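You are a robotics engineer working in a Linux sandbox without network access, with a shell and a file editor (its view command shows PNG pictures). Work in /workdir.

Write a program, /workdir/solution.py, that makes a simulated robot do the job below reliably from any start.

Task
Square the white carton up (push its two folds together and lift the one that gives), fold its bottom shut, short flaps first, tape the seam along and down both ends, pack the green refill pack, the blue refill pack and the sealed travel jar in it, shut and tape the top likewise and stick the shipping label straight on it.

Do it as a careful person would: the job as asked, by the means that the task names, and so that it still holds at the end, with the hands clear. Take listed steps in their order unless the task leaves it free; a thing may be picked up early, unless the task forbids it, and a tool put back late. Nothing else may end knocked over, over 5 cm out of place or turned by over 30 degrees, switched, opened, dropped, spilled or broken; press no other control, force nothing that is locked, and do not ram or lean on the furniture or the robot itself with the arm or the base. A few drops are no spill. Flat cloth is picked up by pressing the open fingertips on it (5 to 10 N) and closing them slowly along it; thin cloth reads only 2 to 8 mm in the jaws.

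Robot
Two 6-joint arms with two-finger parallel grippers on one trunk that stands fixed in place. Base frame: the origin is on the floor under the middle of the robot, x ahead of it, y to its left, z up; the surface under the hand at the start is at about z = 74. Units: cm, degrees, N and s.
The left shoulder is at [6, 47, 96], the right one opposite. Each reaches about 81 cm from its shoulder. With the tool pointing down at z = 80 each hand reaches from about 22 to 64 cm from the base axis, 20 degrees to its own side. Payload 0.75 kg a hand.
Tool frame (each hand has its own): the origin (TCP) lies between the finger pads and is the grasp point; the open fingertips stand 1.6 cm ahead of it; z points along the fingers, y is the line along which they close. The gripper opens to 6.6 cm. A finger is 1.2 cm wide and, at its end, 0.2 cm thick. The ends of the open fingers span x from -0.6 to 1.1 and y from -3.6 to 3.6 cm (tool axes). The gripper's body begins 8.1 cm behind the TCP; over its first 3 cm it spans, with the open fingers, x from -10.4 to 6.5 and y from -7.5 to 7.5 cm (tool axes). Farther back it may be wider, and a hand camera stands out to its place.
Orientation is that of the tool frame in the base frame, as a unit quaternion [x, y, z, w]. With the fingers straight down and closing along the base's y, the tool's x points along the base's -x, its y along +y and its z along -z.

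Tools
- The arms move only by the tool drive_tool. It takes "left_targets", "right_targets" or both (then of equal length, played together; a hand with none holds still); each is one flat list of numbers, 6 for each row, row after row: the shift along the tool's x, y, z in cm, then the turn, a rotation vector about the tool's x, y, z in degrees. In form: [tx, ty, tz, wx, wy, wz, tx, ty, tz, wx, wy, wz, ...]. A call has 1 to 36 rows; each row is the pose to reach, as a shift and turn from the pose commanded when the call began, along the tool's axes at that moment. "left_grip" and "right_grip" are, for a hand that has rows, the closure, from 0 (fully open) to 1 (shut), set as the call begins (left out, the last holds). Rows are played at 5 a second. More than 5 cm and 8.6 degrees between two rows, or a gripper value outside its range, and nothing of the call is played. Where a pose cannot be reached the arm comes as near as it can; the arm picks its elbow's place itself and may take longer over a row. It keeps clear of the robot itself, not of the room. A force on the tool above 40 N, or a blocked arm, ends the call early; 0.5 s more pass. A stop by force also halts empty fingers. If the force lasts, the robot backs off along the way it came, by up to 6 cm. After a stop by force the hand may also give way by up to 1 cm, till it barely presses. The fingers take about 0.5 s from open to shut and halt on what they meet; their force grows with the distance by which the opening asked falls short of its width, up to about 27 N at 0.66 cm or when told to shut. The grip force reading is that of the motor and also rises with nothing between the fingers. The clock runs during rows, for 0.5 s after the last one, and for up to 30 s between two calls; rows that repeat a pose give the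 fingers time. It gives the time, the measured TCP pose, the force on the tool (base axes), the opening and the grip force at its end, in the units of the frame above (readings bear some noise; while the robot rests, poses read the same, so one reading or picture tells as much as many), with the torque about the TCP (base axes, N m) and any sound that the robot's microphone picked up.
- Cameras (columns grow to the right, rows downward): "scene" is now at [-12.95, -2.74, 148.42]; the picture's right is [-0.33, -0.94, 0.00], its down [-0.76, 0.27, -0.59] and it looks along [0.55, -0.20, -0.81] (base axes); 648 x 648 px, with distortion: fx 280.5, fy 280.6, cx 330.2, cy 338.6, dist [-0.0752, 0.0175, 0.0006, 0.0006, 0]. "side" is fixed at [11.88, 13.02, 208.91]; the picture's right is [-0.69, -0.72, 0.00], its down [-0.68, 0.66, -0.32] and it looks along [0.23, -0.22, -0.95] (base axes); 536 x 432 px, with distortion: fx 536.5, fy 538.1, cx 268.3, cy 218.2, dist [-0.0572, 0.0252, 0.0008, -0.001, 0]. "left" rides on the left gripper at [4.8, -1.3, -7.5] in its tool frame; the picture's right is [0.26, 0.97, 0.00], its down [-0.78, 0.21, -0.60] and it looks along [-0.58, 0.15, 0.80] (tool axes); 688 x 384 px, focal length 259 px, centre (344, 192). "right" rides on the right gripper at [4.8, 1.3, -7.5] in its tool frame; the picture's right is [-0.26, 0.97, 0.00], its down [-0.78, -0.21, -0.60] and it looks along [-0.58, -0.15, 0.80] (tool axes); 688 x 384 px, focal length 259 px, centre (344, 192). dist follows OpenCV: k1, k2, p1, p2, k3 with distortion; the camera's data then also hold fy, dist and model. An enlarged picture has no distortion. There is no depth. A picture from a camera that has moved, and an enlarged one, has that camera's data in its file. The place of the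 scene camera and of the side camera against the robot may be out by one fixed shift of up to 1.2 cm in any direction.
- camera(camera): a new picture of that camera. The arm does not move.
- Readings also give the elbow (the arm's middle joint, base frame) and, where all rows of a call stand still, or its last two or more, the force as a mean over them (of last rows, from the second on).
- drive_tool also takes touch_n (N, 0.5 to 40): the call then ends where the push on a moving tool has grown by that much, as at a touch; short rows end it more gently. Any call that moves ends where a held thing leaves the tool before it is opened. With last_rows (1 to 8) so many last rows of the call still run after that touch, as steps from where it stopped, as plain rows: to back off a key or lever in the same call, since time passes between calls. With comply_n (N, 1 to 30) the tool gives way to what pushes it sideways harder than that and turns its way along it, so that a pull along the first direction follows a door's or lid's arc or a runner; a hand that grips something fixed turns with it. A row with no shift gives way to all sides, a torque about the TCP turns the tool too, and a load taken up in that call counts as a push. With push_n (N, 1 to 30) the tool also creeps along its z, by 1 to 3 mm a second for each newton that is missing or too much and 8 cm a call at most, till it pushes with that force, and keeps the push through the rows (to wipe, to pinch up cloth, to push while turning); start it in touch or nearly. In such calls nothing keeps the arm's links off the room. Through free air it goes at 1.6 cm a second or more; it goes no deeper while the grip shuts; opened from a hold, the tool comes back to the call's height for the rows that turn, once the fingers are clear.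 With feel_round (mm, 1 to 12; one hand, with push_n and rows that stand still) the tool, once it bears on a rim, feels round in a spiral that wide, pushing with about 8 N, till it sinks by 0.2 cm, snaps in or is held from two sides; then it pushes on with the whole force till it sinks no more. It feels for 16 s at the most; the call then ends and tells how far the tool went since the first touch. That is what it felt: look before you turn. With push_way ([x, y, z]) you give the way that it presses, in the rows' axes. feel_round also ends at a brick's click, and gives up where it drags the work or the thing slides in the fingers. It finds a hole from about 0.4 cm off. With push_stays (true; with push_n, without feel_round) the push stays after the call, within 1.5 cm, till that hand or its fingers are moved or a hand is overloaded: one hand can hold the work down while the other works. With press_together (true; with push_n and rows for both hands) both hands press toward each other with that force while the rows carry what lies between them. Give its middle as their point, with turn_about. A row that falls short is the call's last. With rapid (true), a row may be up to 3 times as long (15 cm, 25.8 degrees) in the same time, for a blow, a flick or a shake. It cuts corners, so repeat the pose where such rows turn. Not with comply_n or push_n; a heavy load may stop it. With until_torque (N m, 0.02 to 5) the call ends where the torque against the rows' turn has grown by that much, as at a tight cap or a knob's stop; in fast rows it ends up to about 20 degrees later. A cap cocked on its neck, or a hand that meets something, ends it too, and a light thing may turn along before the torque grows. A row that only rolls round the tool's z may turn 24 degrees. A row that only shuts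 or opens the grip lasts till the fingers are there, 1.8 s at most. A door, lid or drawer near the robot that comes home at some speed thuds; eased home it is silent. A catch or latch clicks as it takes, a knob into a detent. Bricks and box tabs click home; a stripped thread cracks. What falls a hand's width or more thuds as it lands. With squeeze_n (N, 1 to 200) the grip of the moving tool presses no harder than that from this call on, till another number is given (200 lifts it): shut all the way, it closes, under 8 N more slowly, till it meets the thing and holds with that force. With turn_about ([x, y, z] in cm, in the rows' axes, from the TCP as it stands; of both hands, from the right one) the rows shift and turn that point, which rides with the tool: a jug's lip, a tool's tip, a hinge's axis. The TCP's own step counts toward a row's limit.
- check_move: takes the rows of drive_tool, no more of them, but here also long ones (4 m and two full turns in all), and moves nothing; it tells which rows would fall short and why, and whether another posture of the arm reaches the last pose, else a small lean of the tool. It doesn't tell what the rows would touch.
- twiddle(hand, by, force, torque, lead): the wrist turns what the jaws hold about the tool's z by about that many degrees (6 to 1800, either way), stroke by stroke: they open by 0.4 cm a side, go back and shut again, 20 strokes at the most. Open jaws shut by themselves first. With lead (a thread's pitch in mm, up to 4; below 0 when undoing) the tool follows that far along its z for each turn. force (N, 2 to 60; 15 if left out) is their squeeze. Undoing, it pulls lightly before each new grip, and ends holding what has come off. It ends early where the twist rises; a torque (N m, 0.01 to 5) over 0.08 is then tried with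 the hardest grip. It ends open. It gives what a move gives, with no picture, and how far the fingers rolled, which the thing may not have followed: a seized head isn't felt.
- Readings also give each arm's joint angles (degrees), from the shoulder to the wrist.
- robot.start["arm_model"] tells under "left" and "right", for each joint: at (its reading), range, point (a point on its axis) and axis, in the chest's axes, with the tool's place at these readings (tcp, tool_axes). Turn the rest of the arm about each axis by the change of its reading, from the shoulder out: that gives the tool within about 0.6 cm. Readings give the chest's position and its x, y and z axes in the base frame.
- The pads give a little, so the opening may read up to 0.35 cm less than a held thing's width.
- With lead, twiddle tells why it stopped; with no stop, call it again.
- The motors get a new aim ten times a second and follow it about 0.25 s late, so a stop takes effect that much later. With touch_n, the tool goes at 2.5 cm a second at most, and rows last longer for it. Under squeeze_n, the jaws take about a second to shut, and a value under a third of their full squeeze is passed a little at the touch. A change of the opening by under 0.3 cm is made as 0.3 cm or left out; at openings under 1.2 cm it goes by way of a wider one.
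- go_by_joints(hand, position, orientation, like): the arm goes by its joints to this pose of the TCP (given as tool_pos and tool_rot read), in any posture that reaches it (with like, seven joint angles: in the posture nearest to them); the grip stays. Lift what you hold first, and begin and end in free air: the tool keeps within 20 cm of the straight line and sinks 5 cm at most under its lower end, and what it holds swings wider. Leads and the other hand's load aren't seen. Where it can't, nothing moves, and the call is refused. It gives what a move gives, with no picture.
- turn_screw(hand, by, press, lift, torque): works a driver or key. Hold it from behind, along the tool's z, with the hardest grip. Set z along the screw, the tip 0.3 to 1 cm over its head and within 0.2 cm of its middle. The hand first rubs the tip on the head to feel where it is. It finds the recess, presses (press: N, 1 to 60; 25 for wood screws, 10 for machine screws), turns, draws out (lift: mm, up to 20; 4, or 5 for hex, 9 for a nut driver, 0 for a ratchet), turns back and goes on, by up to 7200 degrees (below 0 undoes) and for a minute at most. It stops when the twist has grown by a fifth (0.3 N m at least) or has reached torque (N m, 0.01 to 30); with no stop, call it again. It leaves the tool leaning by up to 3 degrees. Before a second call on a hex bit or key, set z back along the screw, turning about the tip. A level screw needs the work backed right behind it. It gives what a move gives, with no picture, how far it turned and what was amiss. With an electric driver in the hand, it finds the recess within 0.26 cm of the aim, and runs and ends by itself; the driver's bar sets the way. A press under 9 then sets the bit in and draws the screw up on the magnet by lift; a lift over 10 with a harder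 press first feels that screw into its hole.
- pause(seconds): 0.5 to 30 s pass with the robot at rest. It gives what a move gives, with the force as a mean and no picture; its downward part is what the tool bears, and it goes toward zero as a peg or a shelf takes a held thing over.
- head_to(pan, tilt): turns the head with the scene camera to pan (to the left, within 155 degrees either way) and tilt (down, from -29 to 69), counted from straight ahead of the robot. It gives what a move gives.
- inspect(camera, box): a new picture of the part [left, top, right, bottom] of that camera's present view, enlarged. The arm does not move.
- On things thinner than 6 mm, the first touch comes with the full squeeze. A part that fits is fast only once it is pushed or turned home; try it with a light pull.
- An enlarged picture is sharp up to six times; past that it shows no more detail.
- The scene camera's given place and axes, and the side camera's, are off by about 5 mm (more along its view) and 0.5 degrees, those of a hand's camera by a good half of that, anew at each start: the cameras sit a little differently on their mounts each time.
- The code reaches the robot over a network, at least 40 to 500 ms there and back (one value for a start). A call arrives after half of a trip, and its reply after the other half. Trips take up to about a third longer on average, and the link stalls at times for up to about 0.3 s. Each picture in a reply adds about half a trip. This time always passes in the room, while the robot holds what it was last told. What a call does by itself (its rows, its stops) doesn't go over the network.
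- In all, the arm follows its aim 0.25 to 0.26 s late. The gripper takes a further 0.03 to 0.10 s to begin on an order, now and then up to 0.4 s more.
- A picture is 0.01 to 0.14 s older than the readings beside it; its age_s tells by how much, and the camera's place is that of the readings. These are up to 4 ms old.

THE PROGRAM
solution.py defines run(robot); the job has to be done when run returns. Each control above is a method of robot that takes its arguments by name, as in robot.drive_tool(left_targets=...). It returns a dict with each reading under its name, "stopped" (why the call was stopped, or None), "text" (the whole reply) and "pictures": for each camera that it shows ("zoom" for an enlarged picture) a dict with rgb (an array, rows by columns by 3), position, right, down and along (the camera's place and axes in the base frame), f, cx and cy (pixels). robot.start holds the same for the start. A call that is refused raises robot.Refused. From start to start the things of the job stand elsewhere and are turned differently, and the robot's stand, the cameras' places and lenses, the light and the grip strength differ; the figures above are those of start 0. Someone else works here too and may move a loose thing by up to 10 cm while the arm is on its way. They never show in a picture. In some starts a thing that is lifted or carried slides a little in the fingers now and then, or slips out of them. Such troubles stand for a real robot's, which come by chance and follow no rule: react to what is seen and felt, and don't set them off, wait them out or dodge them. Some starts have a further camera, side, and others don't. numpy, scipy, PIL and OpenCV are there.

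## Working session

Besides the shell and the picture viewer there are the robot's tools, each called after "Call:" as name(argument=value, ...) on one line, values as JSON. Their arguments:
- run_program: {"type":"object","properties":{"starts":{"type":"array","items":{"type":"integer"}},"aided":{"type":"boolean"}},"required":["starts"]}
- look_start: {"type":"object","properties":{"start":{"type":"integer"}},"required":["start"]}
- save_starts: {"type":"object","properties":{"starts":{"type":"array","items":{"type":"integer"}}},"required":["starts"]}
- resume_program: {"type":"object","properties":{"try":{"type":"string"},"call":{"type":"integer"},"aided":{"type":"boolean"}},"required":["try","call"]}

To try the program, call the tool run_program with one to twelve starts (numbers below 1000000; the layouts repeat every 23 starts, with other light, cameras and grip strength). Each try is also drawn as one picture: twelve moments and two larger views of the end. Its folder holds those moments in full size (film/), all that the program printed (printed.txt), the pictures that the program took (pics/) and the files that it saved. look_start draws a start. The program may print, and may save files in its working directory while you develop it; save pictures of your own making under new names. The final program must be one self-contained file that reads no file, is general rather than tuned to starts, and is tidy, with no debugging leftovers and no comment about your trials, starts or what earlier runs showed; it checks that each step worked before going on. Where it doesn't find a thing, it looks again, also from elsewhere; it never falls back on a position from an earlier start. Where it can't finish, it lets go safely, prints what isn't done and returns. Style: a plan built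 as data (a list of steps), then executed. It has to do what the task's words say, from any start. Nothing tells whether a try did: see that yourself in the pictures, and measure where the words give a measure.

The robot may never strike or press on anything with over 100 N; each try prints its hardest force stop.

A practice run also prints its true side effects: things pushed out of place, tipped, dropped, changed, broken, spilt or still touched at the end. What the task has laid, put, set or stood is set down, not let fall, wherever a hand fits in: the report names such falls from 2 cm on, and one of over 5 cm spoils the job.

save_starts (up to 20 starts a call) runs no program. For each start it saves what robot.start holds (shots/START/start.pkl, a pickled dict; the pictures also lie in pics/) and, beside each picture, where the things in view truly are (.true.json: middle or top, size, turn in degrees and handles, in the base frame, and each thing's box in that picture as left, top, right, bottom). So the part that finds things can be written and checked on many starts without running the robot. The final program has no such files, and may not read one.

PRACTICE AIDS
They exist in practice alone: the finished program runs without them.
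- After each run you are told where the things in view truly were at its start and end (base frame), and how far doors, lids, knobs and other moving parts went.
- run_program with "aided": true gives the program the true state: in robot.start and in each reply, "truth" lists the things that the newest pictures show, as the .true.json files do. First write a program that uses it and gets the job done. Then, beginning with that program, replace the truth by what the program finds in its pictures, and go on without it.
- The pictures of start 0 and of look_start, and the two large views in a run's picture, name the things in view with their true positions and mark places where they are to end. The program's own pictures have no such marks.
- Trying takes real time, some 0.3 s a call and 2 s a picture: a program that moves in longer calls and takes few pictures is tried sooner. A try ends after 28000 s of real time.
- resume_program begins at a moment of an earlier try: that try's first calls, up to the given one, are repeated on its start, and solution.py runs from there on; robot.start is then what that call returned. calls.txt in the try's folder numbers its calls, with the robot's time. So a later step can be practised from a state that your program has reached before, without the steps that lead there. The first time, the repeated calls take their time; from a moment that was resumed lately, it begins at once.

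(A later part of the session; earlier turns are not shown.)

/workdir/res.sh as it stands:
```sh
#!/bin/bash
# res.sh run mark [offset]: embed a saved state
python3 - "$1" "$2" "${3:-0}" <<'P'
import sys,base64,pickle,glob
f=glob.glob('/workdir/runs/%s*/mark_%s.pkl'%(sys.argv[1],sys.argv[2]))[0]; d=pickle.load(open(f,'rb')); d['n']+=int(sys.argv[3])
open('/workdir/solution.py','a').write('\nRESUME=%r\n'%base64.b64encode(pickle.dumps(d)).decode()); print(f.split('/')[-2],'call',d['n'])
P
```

Call:
run_program(starts=[1127,1129,1134,1136,1137,1144,1145,1146,1148,1149], aided=true)

```text
start 1127: the program ran to its end; ended at 1447 s after 681 calls; force stops 2, the hardest at 40 N; side effects: sealed travel jar was let fall 4 cm into its place; picture: runs/143_start1127/film.png
truly, at the start (base frame, cm): white carton middle [47.8, -23.3, 74.2], turned -80.0 degrees; refill pack middle [31.2, 4.2, 76.0], turned -88.0 degrees; white carton inside top [42.4, -24.3, 81.8], turned -80.0 degrees; refill pack middle [40.9, 2.7, 76.0], turned 113.0 degrees; sealed travel jar middle [41.4, 14.2, 79.1], turned -78.0 degrees; shipping label middle [55.4, 3.3, 81.5], turned -67.0 degrees; label feeder middle [57.8, 4.3, 77.7], turned -67.0 degrees; white carton left bottom flap middle [37.8, -21.5, 74.8], turned to 0.0 degrees (shut 90.0, open 0.0); white carton front bottom flap middle [38.0, -25.1, 74.2], turned to 0.0 degrees (shut 90.0, open 0.0); white carton left wall middle [47.1, -19.9, 74.8], turned to 2.0 degrees (shut 90.0, open 0.0); white carton back bottom flap middle [40.7, -39.8, 75.1], turned to 0.0 degrees (shut 90.0, open 0.0); white carton back wall middle [50.4, -38.1, 75.1], turned to 178.0 degrees (shut 90.0, open 0.0); white carton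 left top flap middle [56.5, -18.2, 74.8], turned to 0.0 degrees (shut 90.0, open 0.0); white carton front top flap middle [57.5, -21.6, 74.2], turned to 0.0 degrees (shut 90.0, open 0.0)
truly, at the end (base frame, cm): white carton middle [46.2, -13.1, 80.2], turned -94.0 degrees; refill pack middle [39.9, -5.5, 76.7], turned -7.0 degrees; white carton inside top [38.5, -12.6, 74.8], turned -94.0 degrees; refill pack middle [39.1, -20.7, 76.7], turned -2.0 degrees; sealed travel jar middle [40.6, -12.5, 79.2], turned -77.0 degrees; shipping label middle [55.4, 3.3, 81.5], turned -67.0 degrees
truly, parts that move: white carton left bottom flap turns from 90 (shut) to 0 (open) degrees: 0 at the start, 0 to 172 on the way, 89.7 at the end; white carton front bottom flap turns from 90 (shut) to 0 (open) degrees: 0 at the start, 0 to 91.1 on the way, 90 at the end; white carton left wall turns from 90 (shut) to 0 (open) degrees: 2 at the start, 2 to 135 on the way, 89.5 at the end; white carton back bottom flap turns from 90 (shut) to 0 (open) degrees: 0 at the start, -6.7 to 91.3 on the way, 90 at the end; white carton back wall turns from 90 (shut) to 0 (open) degrees: 178 at the start, 45 to 178 on the way, 90.5 at the end; white carton left top flap turns from 90 (shut) to 0 (open) degrees: 0 at the start, -3.7 to 161.5 on the way, 98.1 at the end; white carton front top flap turns from 90 (shut) to 0 (open) degrees: 0 at the start, -84.9 to 91.1 on the way, 90.8 at the end; white carton back top flap turns from 90 (shut) to 0 (open) degrees: 0 at the start, -4.6 to 91 on the way, 90.6 at the end
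TROUBLE 25 tape_top () Trouble('the tape gun is not to be seen in the hand') [('see_roller', 1842), ('_shg', 2440), ('see_held_gun', 1069)] call 595
TROUBLE 21 shut_long_flaps () Trouble('the long flaps are not shut') [('shut_long_flaps', 1752)] call 642
TROUBLE 21 shut_long_flaps () Trouble('the long flaps are not shut') [('shut_long_flaps', 1752)] call 658
TROUBLE 21 shut_long_flaps () Trouble('the long flaps are not shut') [('shut_long_flaps', 1752)] call 673
end 681 Not done: shut and tape the top; stick the label on

start 1129: the program ran to its end; ended at 1677 s after 674 calls; force stops 2, the hardest at 57 N; side effects: none; picture: runs/143_start1129/film.png
truly, at the start (base frame, cm): white carton middle [40.0, -17.5, 74.2], turned -90.0 degrees; refill pack middle [27.5, 5.0, 76.0], turned -86.0 degrees; white carton inside top [34.5, -17.5, 81.8], turned -90.0 degrees; refill pack middle [39.4, 0.4, 76.0], turned -115.0 degrees; sealed travel jar middle [32.7, 24.2, 79.1], turned 90.0 degrees; shipping label middle [50.0, 9.0, 81.5], turned -90.0 degrees; white carton back bottom flap middle [30.1, -32.5, 75.1], turned to 0.0 degrees (shut 90.0, open 0.0); label feeder middle [52.6, 9.0, 77.7], turned -90.0 degrees; white carton back wall middle [40.0, -32.5, 75.1], turned to 178.0 degrees (shut 90.0, open 0.0); white carton front bottom flap middle [30.1, -17.5, 74.2], turned to 0.0 degrees (shut 90.0, open 0.0); white carton left bottom flap middle [30.5, -14.0, 74.8], turned to 0.0 degrees (shut 90.0, open 0.0); white carton left wall middle [40.0, -14.0, 74.8], turned to 2.0 degrees (shut 90.0, open 0.0); white carton back top flap middle [49.9, -32.5, 75.1], turned to 0.0 degrees (shut 90.0, open 0.0); white carton front top flap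 middle [49.9, -17.5, 74.2], turned to 0.0 degrees (shut 90.0, open 0.0); white carton left top flap middle [49.5, -14.0, 74.8], turned to 0.0 degrees (shut 90.0, open 0.0); blue tape gun middle [40.9, -57.6, 76.9], turned 10.0 degrees
truly, at the end (base frame, cm): white carton middle [40.6, -13.8, 80.2], turned -99.0 degrees; refill pack middle [34.4, -6.0, 76.7], turned -11.0 degrees; white carton inside top [33.0, -12.5, 74.8], turned -99.0 degrees; refill pack middle [32.7, -19.9, 76.7], turned 177.0 degrees; sealed travel jar middle [35.2, -13.6, 79.5], turned 80.0 degrees; shipping label middle [36.2, -13.2, 86.4], turned 171.0 degrees; blue tape gun middle [39.3, -57.3, 76.9], turned 11.0 degrees
truly, parts that move: white carton back bottom flap turns from 90 (shut) to 0 (open) degrees: 0 at the start, -8.4 to 91.6 on the way, 90 at the end; white carton back wall turns from 90 (shut) to 0 (open) degrees: 178 at the start, 45 to 178 on the way, 90.4 at the end; white carton front bottom flap turns from 90 (shut) to 0 (open) degrees: 0 at the start, -1.5 to 91.5 on the way, 90 at the end; white carton left bottom flap turns from 90 (shut) to 0 (open) degrees: 0 at the start, 0 to 172 on the way, 89.7 at the end; white carton left wall turns from 90 (shut) to 0 (open) degrees: 2 at the start, 2 to 135 on the way, 89.6 at the end; white carton back top flap turns from 90 (shut) to 0 (open) degrees: 0 at the start, -2.7 to 91.1 on the way, 90.8 at the end; white carton front top flap turns from 90 (shut) to 0 (open) degrees: 0 at the start, -84.8 to 91.2 on the way, 91 at the end; white carton left top flap turns from 90 (shut) to 0 (open) degrees: 0 at the start, -0.6 to 162.3 on the way, 101.1 at the end
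end 674 The carton is packed, taped and labelled.

start 1134: the program ran to its end; ended at 1485 s after 711 calls; force stops 5, the hardest at 40 N; side effects: sealed travel jar was let fall 3 cm into its place; picture: runs/143_start1134/film.png
truly, at the start (base frame, cm): refill pack middle [26.9, 6.0, 76.0], turned -102.0 degrees; white carton inside top [37.1, -16.4, 81.8], turned -96.0 degrees; refill pack middle [37.2, 5.2, 76.0], turned -70.0 degrees; sealed travel jar middle [33.4, 33.1, 79.1], turned -39.0 degrees; shipping label middle [47.2, 9.1, 81.5], turned -84.0 degrees; white carton left bottom flap middle [33.4, -12.5, 74.8], turned to 0.0 degrees (shut 90.0, open 0.0); white carton front bottom flap middle [32.6, -16.0, 74.2], turned to 0.0 degrees (shut 90.0, open 0.0); white carton left wall middle [42.8, -13.4, 74.8], turned to 2.0 degrees (shut 90.0, open 0.0); white carton back bottom flap middle [31.2, -30.9, 75.1], turned to 0.0 degrees (shut 90.0, open 0.0); white carton back wall middle [41.0, -31.8, 75.1], turned to 178.0 degrees (shut 90.0, open 0.0); white carton left top flap middle [52.3, -14.3, 74.8], turned to 0.0 degrees (shut 90.0, open 0.0); white carton front top flap middle [52.3, -17.9, 74.2], turned to 0.0 degrees (shut 90.0, open 0.0); label feeder middle [49.8, 9.4, 77.7], turned -84.0 degrees; white carton back top flap middle [50.9, -32.8, 75.1], turned to 0.0 degrees (shut 90.0, open 0.0)
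truly, at the end (base frame, cm): white carton middle [48.8, -20.1, 80.2], turned -85.0 degrees; refill pack middle [41.0, -12.6, 76.7], turned 6.0 degrees; white carton inside top [41.2, -20.8, 74.8], turned -85.0 degrees; refill pack middle [43.4, -27.6, 76.7], turned -172.0 degrees; sealed travel jar middle [43.4, -19.2, 79.2], turned -13.0 degrees; shipping label middle [47.2, 9.1, 81.5], turned -84.0 degrees; blue tape gun middle [39.2, -4.2, 76.9], turned 18.0 degrees; white carton left wall middle [40.2, -9.8, 80.2], turned to 88.8 degrees (shut 90.0, open 0.0); white carton left top flap middle [40.6, -13.6, 85.5], turned to 96.5 degrees (shut 90.0, open 0.0); label feeder middle [49.8, 9.4, 77.7], turned -84.0 degrees; white carton back top flap middle [37.4, -21.4, 86.2], turned to 90.8 degrees (shut 90.0, open 0.0); white carton back wall middle [33.6, -21.7, 80.2], turned to 91.2 degrees (shut 90.0, open 0.0); white carton left bottom flap middle [40.6, -13.6, 74.5], turned to 89.7 degrees (shut 90.0, open 0.0); white carton front top flap middle [45.0, -20.4, 86.3], turned to 90.5 degrees (shut 90.0, open 0.0); white carton back bottom flap middle [37.4, -21.4, 74.2], turned to 90.0 degrees (shut 90.0, open 0.0); white carton right top flap middle [41.8, -28.3, 85.2], turned to 101.2 degrees (shut 90.0, open 0.0)
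truly, parts that move: white carton left bottom flap turns from 90 (shut) to 0 (open) degrees: 0 at the start, 0 to 172 on the way, 89.7 at the end; white carton front bottom flap turns from 90 (shut) to 0 (open) degrees: 0 at the start, -1.5 to 90.8 on the way, 90 at the end; white carton left wall turns from 90 (shut) to 0 (open) degrees: 2 at the start, 2 to 135 on the way, 88.8 at the end; white carton back bottom flap turns from 90 (shut) to 0 (open) degrees: 0 at the start, -7.7 to 91.2 on the way, 90 at the end; white carton back wall turns from 90 (shut) to 0 (open) degrees: 178 at the start, 45 to 178 on the way, 91.2 at the end; white carton left top flap turns from 90 (shut) to 0 (open) degrees: 0 at the start, 0 to 161.5 on the way, 96.5 at the end; white carton front top flap turns from 90 (shut) to 0 (open) degrees: 0 at the start, -89.3 to 91 on the way, 90.5 at the end; white carton back top flap turns from 90 (shut) to 0 (open) degrees: 0 at the start, -3.4 to 90.9 on the way, 90.8 at the end
TROUBLE 28 check_tape () Trouble('the tape does not run along the seam and down both ends') [('check_tape', 1995)] call 623
TROUBLE 23 reach_wall () Trouble('the right arm cannot reach far enough') [('lines', 325), ('play', 2393), ('play', 292)] call 697
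end 711 Not done: shut and tape the top; stick the label on

start 1136: the program ran to its end; ended at 1670 s after 694 calls; force stops 0; side effects: sealed travel jar was let fall 3 cm into its place; picture: runs/143_start1136/film.png
truly, at the start (base frame, cm): white carton middle [38.2, -26.2, 74.2], turned -88.0 degrees; refill pack middle [28.3, 16.8, 76.0], turned 0.0 degrees; white carton inside top [32.8, -26.4, 81.8], turned -88.0 degrees; refill pack middle [27.9, -0.2, 76.0], turned -112.0 degrees; sealed travel jar middle [54.3, -9.1, 79.1], turned -112.0 degrees; shipping label middle [53.4, 5.5, 81.5], turned -98.0 degrees; white carton left bottom flap middle [28.6, -23.0, 74.8], turned to 0.0 degrees (shut 90.0, open 0.0); white carton left wall middle [38.1, -22.7, 74.8], turned to 2.0 degrees (shut 90.0, open 0.0); white carton front bottom flap middle [28.3, -26.5, 74.2], turned to 0.0 degrees (shut 90.0, open 0.0); white carton back bottom flap middle [28.8, -41.5, 75.1], turned to 0.0 degrees (shut 90.0, open 0.0); white carton back wall middle [38.7, -41.2, 75.1], turned to 178.0 degrees (shut 90.0, open 0.0); white carton left top flap middle [47.6, -22.4, 74.8], turned to 0.0 degrees (shut 90.0, open 0.0); white carton front top flap middle [48.1, -25.9, 74.2], turned to 0.0 degrees (shut 90.0, open 0.0); label feeder middle [55.9, 5.2, 77.7], turned -98.0 degrees; white carton back top flap middle [48.6, -40.9, 75.1], turned to 0.0 degrees (shut 90.0, open 0.0)
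truly, at the end (base frame, cm): white carton middle [42.0, -15.1, 80.2], turned -99.0 degrees; refill pack middle [35.9, -7.2, 76.7], turned -13.0 degrees; white carton inside top [34.4, -13.9, 74.8], turned -99.0 degrees; refill pack middle [34.0, -22.3, 76.7], turned -9.0 degrees; sealed travel jar middle [35.2, -14.1, 79.2], turned -151.0 degrees; shipping label middle [37.7, -13.8, 86.5], turned 168.0 degrees; blue tape gun middle [44.2, -64.2, 76.9], turned 25.0 degrees
truly, parts that move: white carton left bottom flap turns from 90 (shut) to 0 (open) degrees: 0 at the start, 0 to 172 on the way, 89.7 at the end; white carton left wall turns from 90 (shut) to 0 (open) degrees: 2 at the start, 2 to 135 on the way, 89.6 at the end; white carton front bottom flap turns from 90 (shut) to 0 (open) degrees: 0 at the start, 0 to 91.3 on the way, 90 at the end; white carton back bottom flap turns from 90 (shut) to 0 (open) degrees: 0 at the start, -7.1 to 91.5 on the way, 90 at the end; white carton back wall turns from 90 (shut) to 0 (open) degrees: 178 at the start, 45 to 178 on the way, 90.4 at the end; white carton left top flap turns from 90 (shut) to 0 (open) degrees: 0 at the start, 0 to 161.6 on the way, 99.6 at the end; white carton front top flap turns from 90 (shut) to 0 (open) degrees: 0 at the start, -78.5 to 91.1 on the way, 90.9 at the end; white carton back top flap turns from 90 (shut) to 0 (open) degrees: 0 at the start, -3.9 to 91 on the way, 90.8 at the end
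TROUBLE 2 clear_goods () Trouble('the green pack has slipped out of the hand') [('travel', 440), ('play', 2393), ('play', 312)] call 86
end 694 The carton is packed, taped and labelled.

start 1137: the program ran to its end; ended at 1598 s after 710 calls; force stops 2, the hardest at 56 N; side effects: none; picture: runs/143_start1137/film.png
truly, at the start (base frame, cm): white carton middle [31.0, -12.7, 74.2], turned -75.0 degrees; refill pack middle [28.6, 12.8, 76.0], turned -54.0 degrees; white carton inside top [25.7, -14.1, 81.8], turned -75.0 degrees; refill pack middle [27.4, 30.8, 76.0], turned 111.0 degrees; sealed travel jar middle [44.6, 24.7, 79.1], turned 83.0 degrees; shipping label middle [43.1, 10.7, 81.5], turned -64.0 degrees; white carton left wall middle [30.1, -9.3, 74.8], turned to 2.0 degrees (shut 90.0, open 0.0); white carton left top flap middle [39.3, -6.9, 74.8], turned to 0.0 degrees (shut 90.0, open 0.0); white carton front top flap middle [40.6, -10.2, 74.2], turned to 0.0 degrees (shut 90.0, open 0.0); white carton left bottom flap middle [20.9, -11.8, 74.8], turned to 0.0 degrees (shut 90.0, open 0.0); white carton front bottom flap middle [21.4, -15.3, 74.2], turned to 0.0 degrees (shut 90.0, open 0.0); white carton back wall middle [34.8, -27.2, 75.1], turned to 178.0 degrees (shut 90.0, open 0.0); white carton back top flap middle [44.4, -24.7, 75.1], turned to 0.0 degrees (shut 90.0, open 0.0); label feeder middle [45.5, 11.9, 77.7], turned -64.0 degrees; white carton back bottom flap middle [25.3, -29.8, 75.1], turned to 0.0 degrees (shut 90.0, open 0.0); leaflet middle [72.7, -18.5, 87.3], turned -80.0 degrees
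truly, at the end (base frame, cm): white carton middle [39.9, -17.3, 80.2], turned -99.0 degrees; refill pack middle [33.5, -10.1, 76.7], turned -9.0 degrees; white carton inside top [32.3, -16.2, 74.8], turned -99.0 degrees; refill pack middle [32.2, -24.3, 76.7], turned -4.0 degrees; sealed travel jar middle [34.8, -17.5, 79.5], turned 68.0 degrees; shipping label middle [34.9, -16.5, 86.5], turned 170.0 degrees; blue tape gun middle [33.6, -55.7, 76.9], turned 20.0 degrees
truly, parts that move: white carton left wall turns from 90 (shut) to 0 (open) degrees: 2 at the start, 2 to 135 on the way, 88.6 at the end; white carton left top flap turns from 90 (shut) to 0 (open) degrees: 0 at the start, -1.5 to 162.1 on the way, 98.2 at the end; white carton front top flap turns from 90 (shut) to 0 (open) degrees: 0 at the start, -84.4 to 91 on the way, 90.7 at the end; white carton left bottom flap turns from 90 (shut) to 0 (open) degrees: 0 at the start, 0 to 172 on the way, 89.7 at the end; white carton front bottom flap turns from 90 (shut) to 0 (open) degrees: 0 at the start, -0.1 to 90.8 on the way, 90 at the end; white carton back wall turns from 90 (shut) to 0 (open) degrees: 178 at the start, 45 to 178 on the way, 91.4 at the end; white carton back top flap turns from 90 (shut) to 0 (open) degrees: 0 at the start, -2.8 to 90.7 on the way, 90.5 at the end; white carton back bottom flap turns from 90 (shut) to 0 (open) degrees: 0 at the start, -6.9 to 91.1 on the way, 90 at the end
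TROUBLE 21 shut_long_flaps () Trouble('the right arm was stopped on its way') [('shut_long_flaps', 1748), ('park', 449), ('travel', 441)] call 479
end 710 The carton is packed, taped and labelled.

start 1144: the program ran to its end; ended at 1437 s after 678 calls; force stops 0; side effects: none; picture: runs/143_start1144/film.png
truly, at the start (base frame, cm): white carton middle [48.7, -21.4, 74.2], turned -89.0 degrees; refill pack middle [36.1, 2.4, 76.0], turned -91.0 degrees; white carton inside top [43.2, -21.5, 81.8], turned -89.0 degrees; refill pack middle [47.1, 1.5, 76.0], turned -15.0 degrees; sealed travel jar middle [44.9, 25.3, 79.1], turned 49.0 degrees; shipping label middle [60.5, 8.2, 81.5], turned -96.0 degrees; white carton left bottom flap middle [39.1, -18.1, 74.8], turned to 0.0 degrees (shut 90.0, open 0.0); white carton front bottom flap middle [38.8, -21.6, 74.2], turned to 0.0 degrees (shut 90.0, open 0.0); white carton left wall middle [48.6, -17.9, 74.8], turned to 2.0 degrees (shut 90.0, open 0.0); white carton back bottom flap middle [39.2, -36.6, 75.1], turned to 0.0 degrees (shut 90.0, open 0.0); label feeder middle [63.1, 7.9, 77.7], turned -96.0 degrees; white carton back wall middle [49.0, -36.4, 75.1], turned to 178.0 degrees (shut 90.0, open 0.0); white carton left top flap middle [58.1, -17.6, 74.8], turned to 0.0 degrees (shut 90.0, open 0.0)
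truly, at the end (base frame, cm): white carton middle [47.0, -12.4, 80.2], turned -90.0 degrees; refill pack middle [40.0, -5.8, 76.7], turned -6.0 degrees; refill pack middle [40.4, -19.8, 76.7], turned 0.0 degrees; sealed travel jar middle [41.7, -13.4, 79.6], turned 50.0 degrees; shipping label middle [42.4, -11.6, 86.5], turned 176.0 degrees
truly, parts that move: white carton left bottom flap turns from 90 (shut) to 0 (open) degrees: 0 at the start, 0 to 172 on the way, 89.7 at the end; white carton front bottom flap turns from 90 (shut) to 0 (open) degrees: 0 at the start, 0 to 90.5 on the way, 90 at the end; white carton left wall turns from 90 (shut) to 0 (open) degrees: 2 at the start, 2 to 135 on the way, 89.1 at the end; white carton back bottom flap turns from 90 (shut) to 0 (open) degrees: 0 at the start, -9.3 to 91.3 on the way, 90 at the end; white carton back wall turns from 90 (shut) to 0 (open) degrees: 178 at the start, 45 to 178 on the way, 90.9 at the end; white carton left top flap turns from 90 (shut) to 0 (open) degrees: 0 at the start, -1.3 to 161.7 on the way, 98.3 at the end; white carton front top flap turns from 90 (shut) to 0 (open) degrees: 0 at the start, -79.4 to 91 on the way, 90.8 at the end; white carton right bottom flap turns from 90 (shut) to 0 (open) degrees: -0 at the start, -0 to 172 on the way, 89.7 at the end
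end 678 The carton is packed, taped and labelled.

start 1145: the program ran to its end; ended at 1473 s after 659 calls; force stops 5, the hardest at 65 N; side effects: none; picture: runs/143_start1145/film.png
truly, at the start (base frame, cm): refill pack middle [31.3, 12.2, 76.0], turned -168.0 degrees; white carton inside top [27.0, -9.5, 81.8], turned -80.0 degrees; refill pack middle [24.9, 40.0, 76.0], turned 179.0 degrees; sealed travel jar middle [31.0, 32.4, 79.1], turned -84.0 degrees; shipping label middle [47.2, 11.5, 81.5], turned -94.0 degrees; white carton left wall middle [31.7, -5.0, 74.8], turned to 2.0 degrees (shut 90.0, open 0.0); white carton left bottom flap middle [22.4, -6.7, 74.8], turned to 0.0 degrees (shut 90.0, open 0.0); white carton front bottom flap middle [22.6, -10.3, 74.2], turned to 0.0 degrees (shut 90.0, open 0.0); white carton left top flap middle [41.0, -3.3, 74.8], turned to 0.0 degrees (shut 90.0, open 0.0); white carton front top flap middle [42.1, -6.7, 74.2], turned to 0.0 degrees (shut 90.0, open 0.0); label feeder middle [49.8, 11.3, 77.7], turned -94.0 degrees; white carton back wall middle [35.0, -23.2, 75.1], turned to 178.0 degrees (shut 90.0, open 0.0); white carton back bottom flap middle [25.3, -25.0, 75.1], turned to 0.0 degrees (shut 90.0, open 0.0); white carton back top flap middle [44.7, -21.5, 75.1], turned to 0.0 degrees (shut 90.0, open 0.0)
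truly, at the end (base frame, cm): white carton middle [41.8, -15.8, 80.2], turned -106.0 degrees; refill pack middle [36.6, -7.3, 76.7], turned -19.0 degrees; white carton inside top [34.4, -13.7, 74.8], turned -106.0 degrees; refill pack middle [32.6, -21.7, 76.7], turned -10.0 degrees; sealed travel jar middle [36.6, -15.1, 79.5], turned -96.0 degrees; shipping label middle [37.0, -14.7, 86.5], turned 163.0 degrees
truly, parts that move: white carton left wall turns from 90 (shut) to 0 (open) degrees: 2 at the start, 2 to 135 on the way, 87.4 at the end; white carton left bottom flap turns from 90 (shut) to 0 (open) degrees: 0 at the start, -0.2 to 172 on the way, 89.7 at the end; white carton front bottom flap turns from 90 (shut) to 0 (open) degrees: 0 at the start, -1.5 to 90.6 on the way, 90 at the end; white carton left top flap turns from 90 (shut) to 0 (open) degrees: 0 at the start, 0 to 162.3 on the way, 98.3 at the end; white carton front top flap turns from 90 (shut) to 0 (open) degrees: 0 at the start, -69.2 to 90.5 on the way, 90.3 at the end; white carton back wall turns from 90 (shut) to 0 (open) degrees: 178 at the start, 45 to 178 on the way, 92.6 at the end; white carton back bottom flap turns from 90 (shut) to 0 (open) degrees: 0 at the start, -8.5 to 90.8 on the way, 90 at the end; white carton back top flap turns from 90 (shut) to 0 (open) degrees: 0 at the start, -16.8 to 90.4 on the way, 90.3 at the end
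end 659 The carton is packed, taped and labelled.

start 1146: the program ran to its end; ended at 905 s after 370 calls; force stops 1, the hardest at 40 N; side effects: none; picture: runs/143_start1146/film.png
truly, at the start (base frame, cm): white carton middle [41.1, -24.4, 74.2], turned -88.0 degrees; refill pack middle [29.1, 13.2, 76.0], turned -68.0 degrees; white carton inside top [35.6, -24.6, 81.8], turned -88.0 degrees; refill pack middle [24.8, -4.4, 76.0], turned 132.0 degrees; sealed travel jar middle [51.0, 10.7, 79.1], turned 162.0 degrees; shipping label middle [48.6, -3.2, 81.5], turned -82.0 degrees; label feeder middle [51.1, -2.9, 77.7], turned -82.0 degrees; white carton left bottom flap middle [31.5, -21.1, 74.8], turned to 0.0 degrees (shut 90.0, open 0.0); white carton left wall middle [41.0, -20.9, 74.8], turned to 2.0 degrees (shut 90.0, open 0.0); white carton front bottom flap middle [31.2, -24.7, 74.2], turned to 0.0 degrees (shut 90.0, open 0.0); white carton left top flap middle [50.5, -20.6, 74.8], turned to 0.0 degrees (shut 90.0, open 0.0); white carton back bottom flap middle [31.6, -39.7, 75.1], turned to 0.0 degrees (shut 90.0, open 0.0); white carton front top flap middle [51.0, -24.1, 74.2], turned to 0.0 degrees (shut 90.0, open 0.0); white carton back wall middle [41.5, -39.4, 75.1], turned to 178.0 degrees (shut 90.0, open 0.0)
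truly, at the end (base frame, cm): white carton middle [35.9, -18.1, 74.2], turned -115.0 degrees; refill pack middle [60.2, 33.4, 76.0], turned 0.0 degrees; white carton inside top [31.0, -15.9, 81.8], turned -115.0 degrees; refill pack middle [37.4, 33.2, 76.0], turned 180.0 degrees; sealed travel jar middle [48.5, 33.3, 79.1], turned 162.0 degrees; shipping label middle [50.0, -6.0, 81.5], turned -73.0 degrees; blue tape gun middle [46.3, -71.5, 76.9], turned -9.0 degrees
truly, parts that move: white carton left bottom flap turns from 90 (shut) to 0 (open) degrees: 0 at the start, -1 to 0.3 on the way, -0.9 at the end; white carton left wall turns from 90 (shut) to 0 (open) degrees: 2 at the start, 2 to 2.1 on the way, 2 at the end; white carton front bottom flap turns from 90 (shut) to 0 (open) degrees: 0 at the start, -0.2 to 1 on the way, 0.9 at the end; white carton left top flap turns from 90 (shut) to 0 (open) degrees: 0 at the start, 0 to 0.4 on the way, 0.4 at the end; white carton back bottom flap turns from 90 (shut) to 0 (open) degrees: 0 at the start, -0.2 to 0.6 on the way, -0.2 at the end; white carton front top flap turns from 90 (shut) to 0 (open) degrees: 0 at the start, -0.1 to 0.1 on the way, -0 at the end; white carton back wall turns from 90 (shut) to 0 (open) degrees: 178 at the start, 177.9 to 178 on the way, 178 at the end; white carton back top flap turns from 90 (shut) to 0 (open) degrees: 0 at the start, 0 to 0.6 on the way, 0.5 at the end
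TROUBLE 4 square_up () Trouble('the carton does not stay square') [('square_up', 1627)] call 323
TROUBLE 4 square_up () Trouble('the right arm was stopped on its way') [('square_up', 1622), ('open_folds', 1575), ('travel', 441)] call 337
TROUBLE 4 square_up () Trouble('the right arm was stopped on its way') [('square_up', 1622), ('open_folds', 1575), ('travel', 441)] call 349
TROUBLE 4 square_up () Trouble('the right arm was stopped on its way') [('square_up', 1622), ('open_folds', 1575), ('travel', 441)] call 361
end 370 Not done: square the carton up; stand it with its bottom up; fold the short flaps of the bottom; shu

start 1148: the program ran to its end; ended at 757 s after 358 calls; force stops 1, the hardest at 40 N; side effects: order gun is still touched; picture: runs/143_start1148/film.png
truly, at the start (base frame, cm): white carton middle [44.1, -21.1, 74.2], turned -76.0 degrees; refill pack middle [41.7, -1.8, 76.0], turned -27.0 degrees; white carton inside top [38.8, -22.5, 81.8], turned -76.0 degrees; refill pack middle [39.7, 24.7, 76.0], turned -168.0 degrees; sealed travel jar middle [44.0, 9.8, 79.1], turned -98.0 degrees; shipping label middle [56.5, 0.2, 81.5], turned -78.0 degrees; label feeder middle [59.1, 0.7, 77.7], turned -78.0 degrees; white carton left wall middle [43.2, -17.7, 74.8], turned to 2.0 degrees (shut 90.0, open 0.0); white carton left bottom flap middle [34.0, -20.1, 74.8], turned to 0.0 degrees (shut 90.0, open 0.0); white carton left top flap middle [52.4, -15.3, 74.8], turned to 0.0 degrees (shut 90.0, open 0.0); white carton front bottom flap middle [34.5, -23.6, 74.2], turned to 0.0 degrees (shut 90.0, open 0.0); white carton front top flap middle [53.7, -18.6, 74.2], turned to 0.0 degrees (shut 90.0, open 0.0);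 white carton back bottom flap middle [38.3, -38.1, 75.1], turned to 0.0 degrees (shut 90.0, open 0.0); white carton back wall middle [47.8, -35.6, 75.1], turned to 178.0 degrees (shut 90.0, open 0.0)
truly, at the end (base frame, cm): white carton middle [25.6, -13.2, 87.1], turned -93.0 degrees; refill pack middle [45.4, 33.3, 76.0], turned 1.0 degrees; white carton inside top [33.0, -13.6, 92.8], turned -93.0 degrees; refill pack middle [60.1, 33.6, 76.0], turned 0.0 degrees; sealed travel jar middle [60.3, 23.5, 79.1], turned -98.0 degrees; shipping label middle [56.5, 0.2, 81.5], turned -78.0 degrees; blue tape gun middle [32.5, -7.1, 112.9], turned 65.0 degrees; white carton front bottom flap middle [29.2, -13.4, 93.2], turned to 91.1 degrees (shut 90.0, open 0.0); white carton back bottom flap middle [36.9, -14.0, 93.5], turned to 91.0 degrees (shut 90.0, open 0.0); white carton left bottom flap middle [33.5, -6.2, 92.2], turned to 103.8 degrees (shut 90.0, open 0.0); white carton right bottom flap middle [32.6, -21.2, 92.1], turned to 104.5 degrees (shut 90.0, open 0.0); white carton back wall middle [40.9, -14.2, 87.7], turned to 90.7 degrees (shut 90.0, open 0.0); white carton left wall middle [33.9, -2.5, 87.4], turned to 89.3 degrees (shut 90.0, open 0.0); white carton right wall middle [32.6, -24.9, 87.4], turned to 89.3 degrees (shut 90.0, open 0.0); white carton front top flap middle [26.0, -13.2, 77.2], turned to 1.0 degrees (shut 90.0, open 0.0); white carton left top flap middle [34.3, -2.6, 77.9], turned to 0.5 degrees (shut 90.0, open 0.0)
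truly, parts that move: white carton left wall turns from 90 (shut) to 0 (open) degrees: 2 at the start, 2 to 135 on the way, 89.3 at the end; white carton left bottom flap turns from 90 (shut) to 0 (open) degrees: 0 at the start, -1.9 to 172 on the way, 103.8 at the end; white carton left top flap turns from 90 (shut) to 0 (open) degrees: 0 at the start, -2.8 to 3.6 on the way, 0.5 at the end; white carton front bottom flap turns from 90 (shut) to 0 (open) degrees: 0 at the start, 0 to 91.1 on the way, 91.1 at the end; white carton front top flap turns from 90 (shut) to 0 (open) degrees: 0 at the start, 0 to 1.3 on the way, 1 at the end; white carton back bottom flap turns from 90 (shut) to 0 (open) degrees: 0 at the start, -2.6 to 91.3 on the way, 91 at the end; white carton back wall turns from 90 (shut) to 0 (open) degrees: 178 at the start, 45 to 178 on the way, 90.7 at the end; white carton back top flap turns from 90 (shut) to 0 (open) degrees: 0 at the start, -0.2 to 0.8 on the way, 0.5 at the end
TROUBLE 5 stand_up () Trouble('the carton is not to be seen') [('stand_up', 1653), ('see_standing', 2422), ('see_standing', 1145)] call 162
TROUBLE 11 tape_top () Trouble('the roller does not get to its place') [('tape_top', 1921), ('centre_roller', 1868)] call 349
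end 358 Not done: shut and tape the bottom; turn it over; spread its far flap; pack the green refill pack; p

start 1149: the program ran to its end; ended at 1468 s after 641 calls; force stops 0; side effects: none; picture: runs/143_start1149/film.png
truly, at the start (base frame, cm): white carton middle [42.1, -14.7, 74.2], turned -85.0 degrees; refill pack middle [31.9, 12.3, 76.0], turned -68.0 degrees; white carton inside top [36.7, -15.2, 81.8], turned -85.0 degrees; refill pack middle [43.1, 13.0, 76.0], turned -95.0 degrees; sealed travel jar middle [45.4, 26.3, 79.1], turned 179.0 degrees; shipping label middle [53.7, 14.9, 81.5], turned -110.0 degrees; label feeder middle [56.1, 14.0, 77.7], turned -110.0 degrees; white carton left bottom flap middle [32.4, -12.1, 74.8], turned to 0.0 degrees (shut 90.0, open 0.0); white carton front bottom flap middle [32.3, -15.6, 74.2], turned to 0.0 degrees (shut 90.0, open 0.0); white carton left wall middle [41.8, -11.2, 74.8], turned to 2.0 degrees (shut 90.0, open 0.0); white carton left top flap middle [51.3, -10.3, 74.8], turned to 0.0 degrees (shut 90.0, open 0.0); white carton back bottom flap middle [33.7, -30.5, 75.1], turned to 0.0 degrees (shut 90.0, open 0.0); white carton back wall middle [43.5, -29.6, 75.1], turned to 178.0 degrees (shut 90.0, open 0.0); white carton front top flap middle [52.0, -13.8, 74.2], turned to 0.0 degrees (shut 90.0, open 0.0)
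truly, at the end (base frame, cm): white carton middle [41.8, -15.8, 80.2], turned -99.0 degrees; refill pack middle [35.9, -8.3, 76.7], turned -12.0 degrees; white carton inside top [34.2, -14.6, 74.8], turned -99.0 degrees; refill pack middle [33.9, -21.8, 76.7], turned 177.0 degrees; sealed travel jar middle [36.2, -14.5, 79.5], turned 168.0 degrees; shipping label middle [37.4, -14.4, 86.5], turned 167.0 degrees
truly, parts that move: white carton left bottom flap turns from 90 (shut) to 0 (open) degrees: 0 at the start, 0 to 172 on the way, 89.7 at the end; white carton front bottom flap turns from 90 (shut) to 0 (open) degrees: 0 at the start, 0 to 91.4 on the way, 90 at the end; white carton left wall turns from 90 (shut) to 0 (open) degrees: 2 at the start, 2 to 135 on the way, 89.7 at the end; white carton left top flap turns from 90 (shut) to 0 (open) degrees: 0 at the start, -1.3 to 161.6 on the way, 100.9 at the end; white carton back bottom flap turns from 90 (shut) to 0 (open) degrees: 0 at the start, -9.3 to 91.5 on the way, 90 at the end; white carton back wall turns from 90 (shut) to 0 (open) degrees: 178 at the start, 45 to 178 on the way, 90.3 at the end; white carton front top flap turns from 90 (shut) to 0 (open) degrees: 0 at the start, -83.5 to 91.2 on the way, 91 at the end; white carton back top flap turns from 90 (shut) to 0 (open) degrees: 0 at the start, -3.1 to 91.2 on the way, 90.8 at the end
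end 641 The carton is packed, taped and labelled.
```

```bash
cd /workdir; ls; ls -la src; ls tries | tail -20; wc -l src/*.py; cat dv.sh; cat dev/s1.py
```

```text
__pycache__
dev
dry.sh
dv.sh
last.sh
mk.sh
mont.py
pics
res.sh
runs
shots
solution.py
src
start0
tmp
total 132
drwxr-xr-x  2 agent agent  4096 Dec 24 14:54 .
drwxr-xr-x 10 agent agent  4096 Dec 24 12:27 ..
-rw-r--r--  1 agent agent  3307 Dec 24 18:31 a_geo.py
-rw-r--r--  1 agent agent 16149 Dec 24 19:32 b_arm.py
-rw-r--r--  1 agent agent  8652 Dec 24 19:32 c_eye.py
-rw-r--r--  1 agent agent  7713 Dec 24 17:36 d_fit.py
-rw-r--r--  1 agent agent  7060 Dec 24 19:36 d_model.py
-rw-r--r--  1 agent agent 15263 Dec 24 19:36 e_sight.py
-rw-r--r--  1 agent agent  6887 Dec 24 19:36 e_ways.py
-rw-r--r--  1 agent agent 49235 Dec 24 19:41 f_job.py
   127 src/a_geo.py
   324 src/b_arm.py
   180 src/c_eye.py
   154 src/d_fit.py
   120 src/d_model.py
   297 src/e_sight.py
   144 src/e_ways.py
   979 src/f_job.py
  2325 total
#!/bin/bash
# dv.sh steps.py [run mark]
cat src/[a-f]*.py dev/aid.py "$1" > solution.py; python3 -m py_compile solution.py || exit
[ -n "$2" ] && ./res.sh $2 $3
exit 0
LOUD=()
QUIET=1ls: cannot access 'tries': No such file or directory
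```

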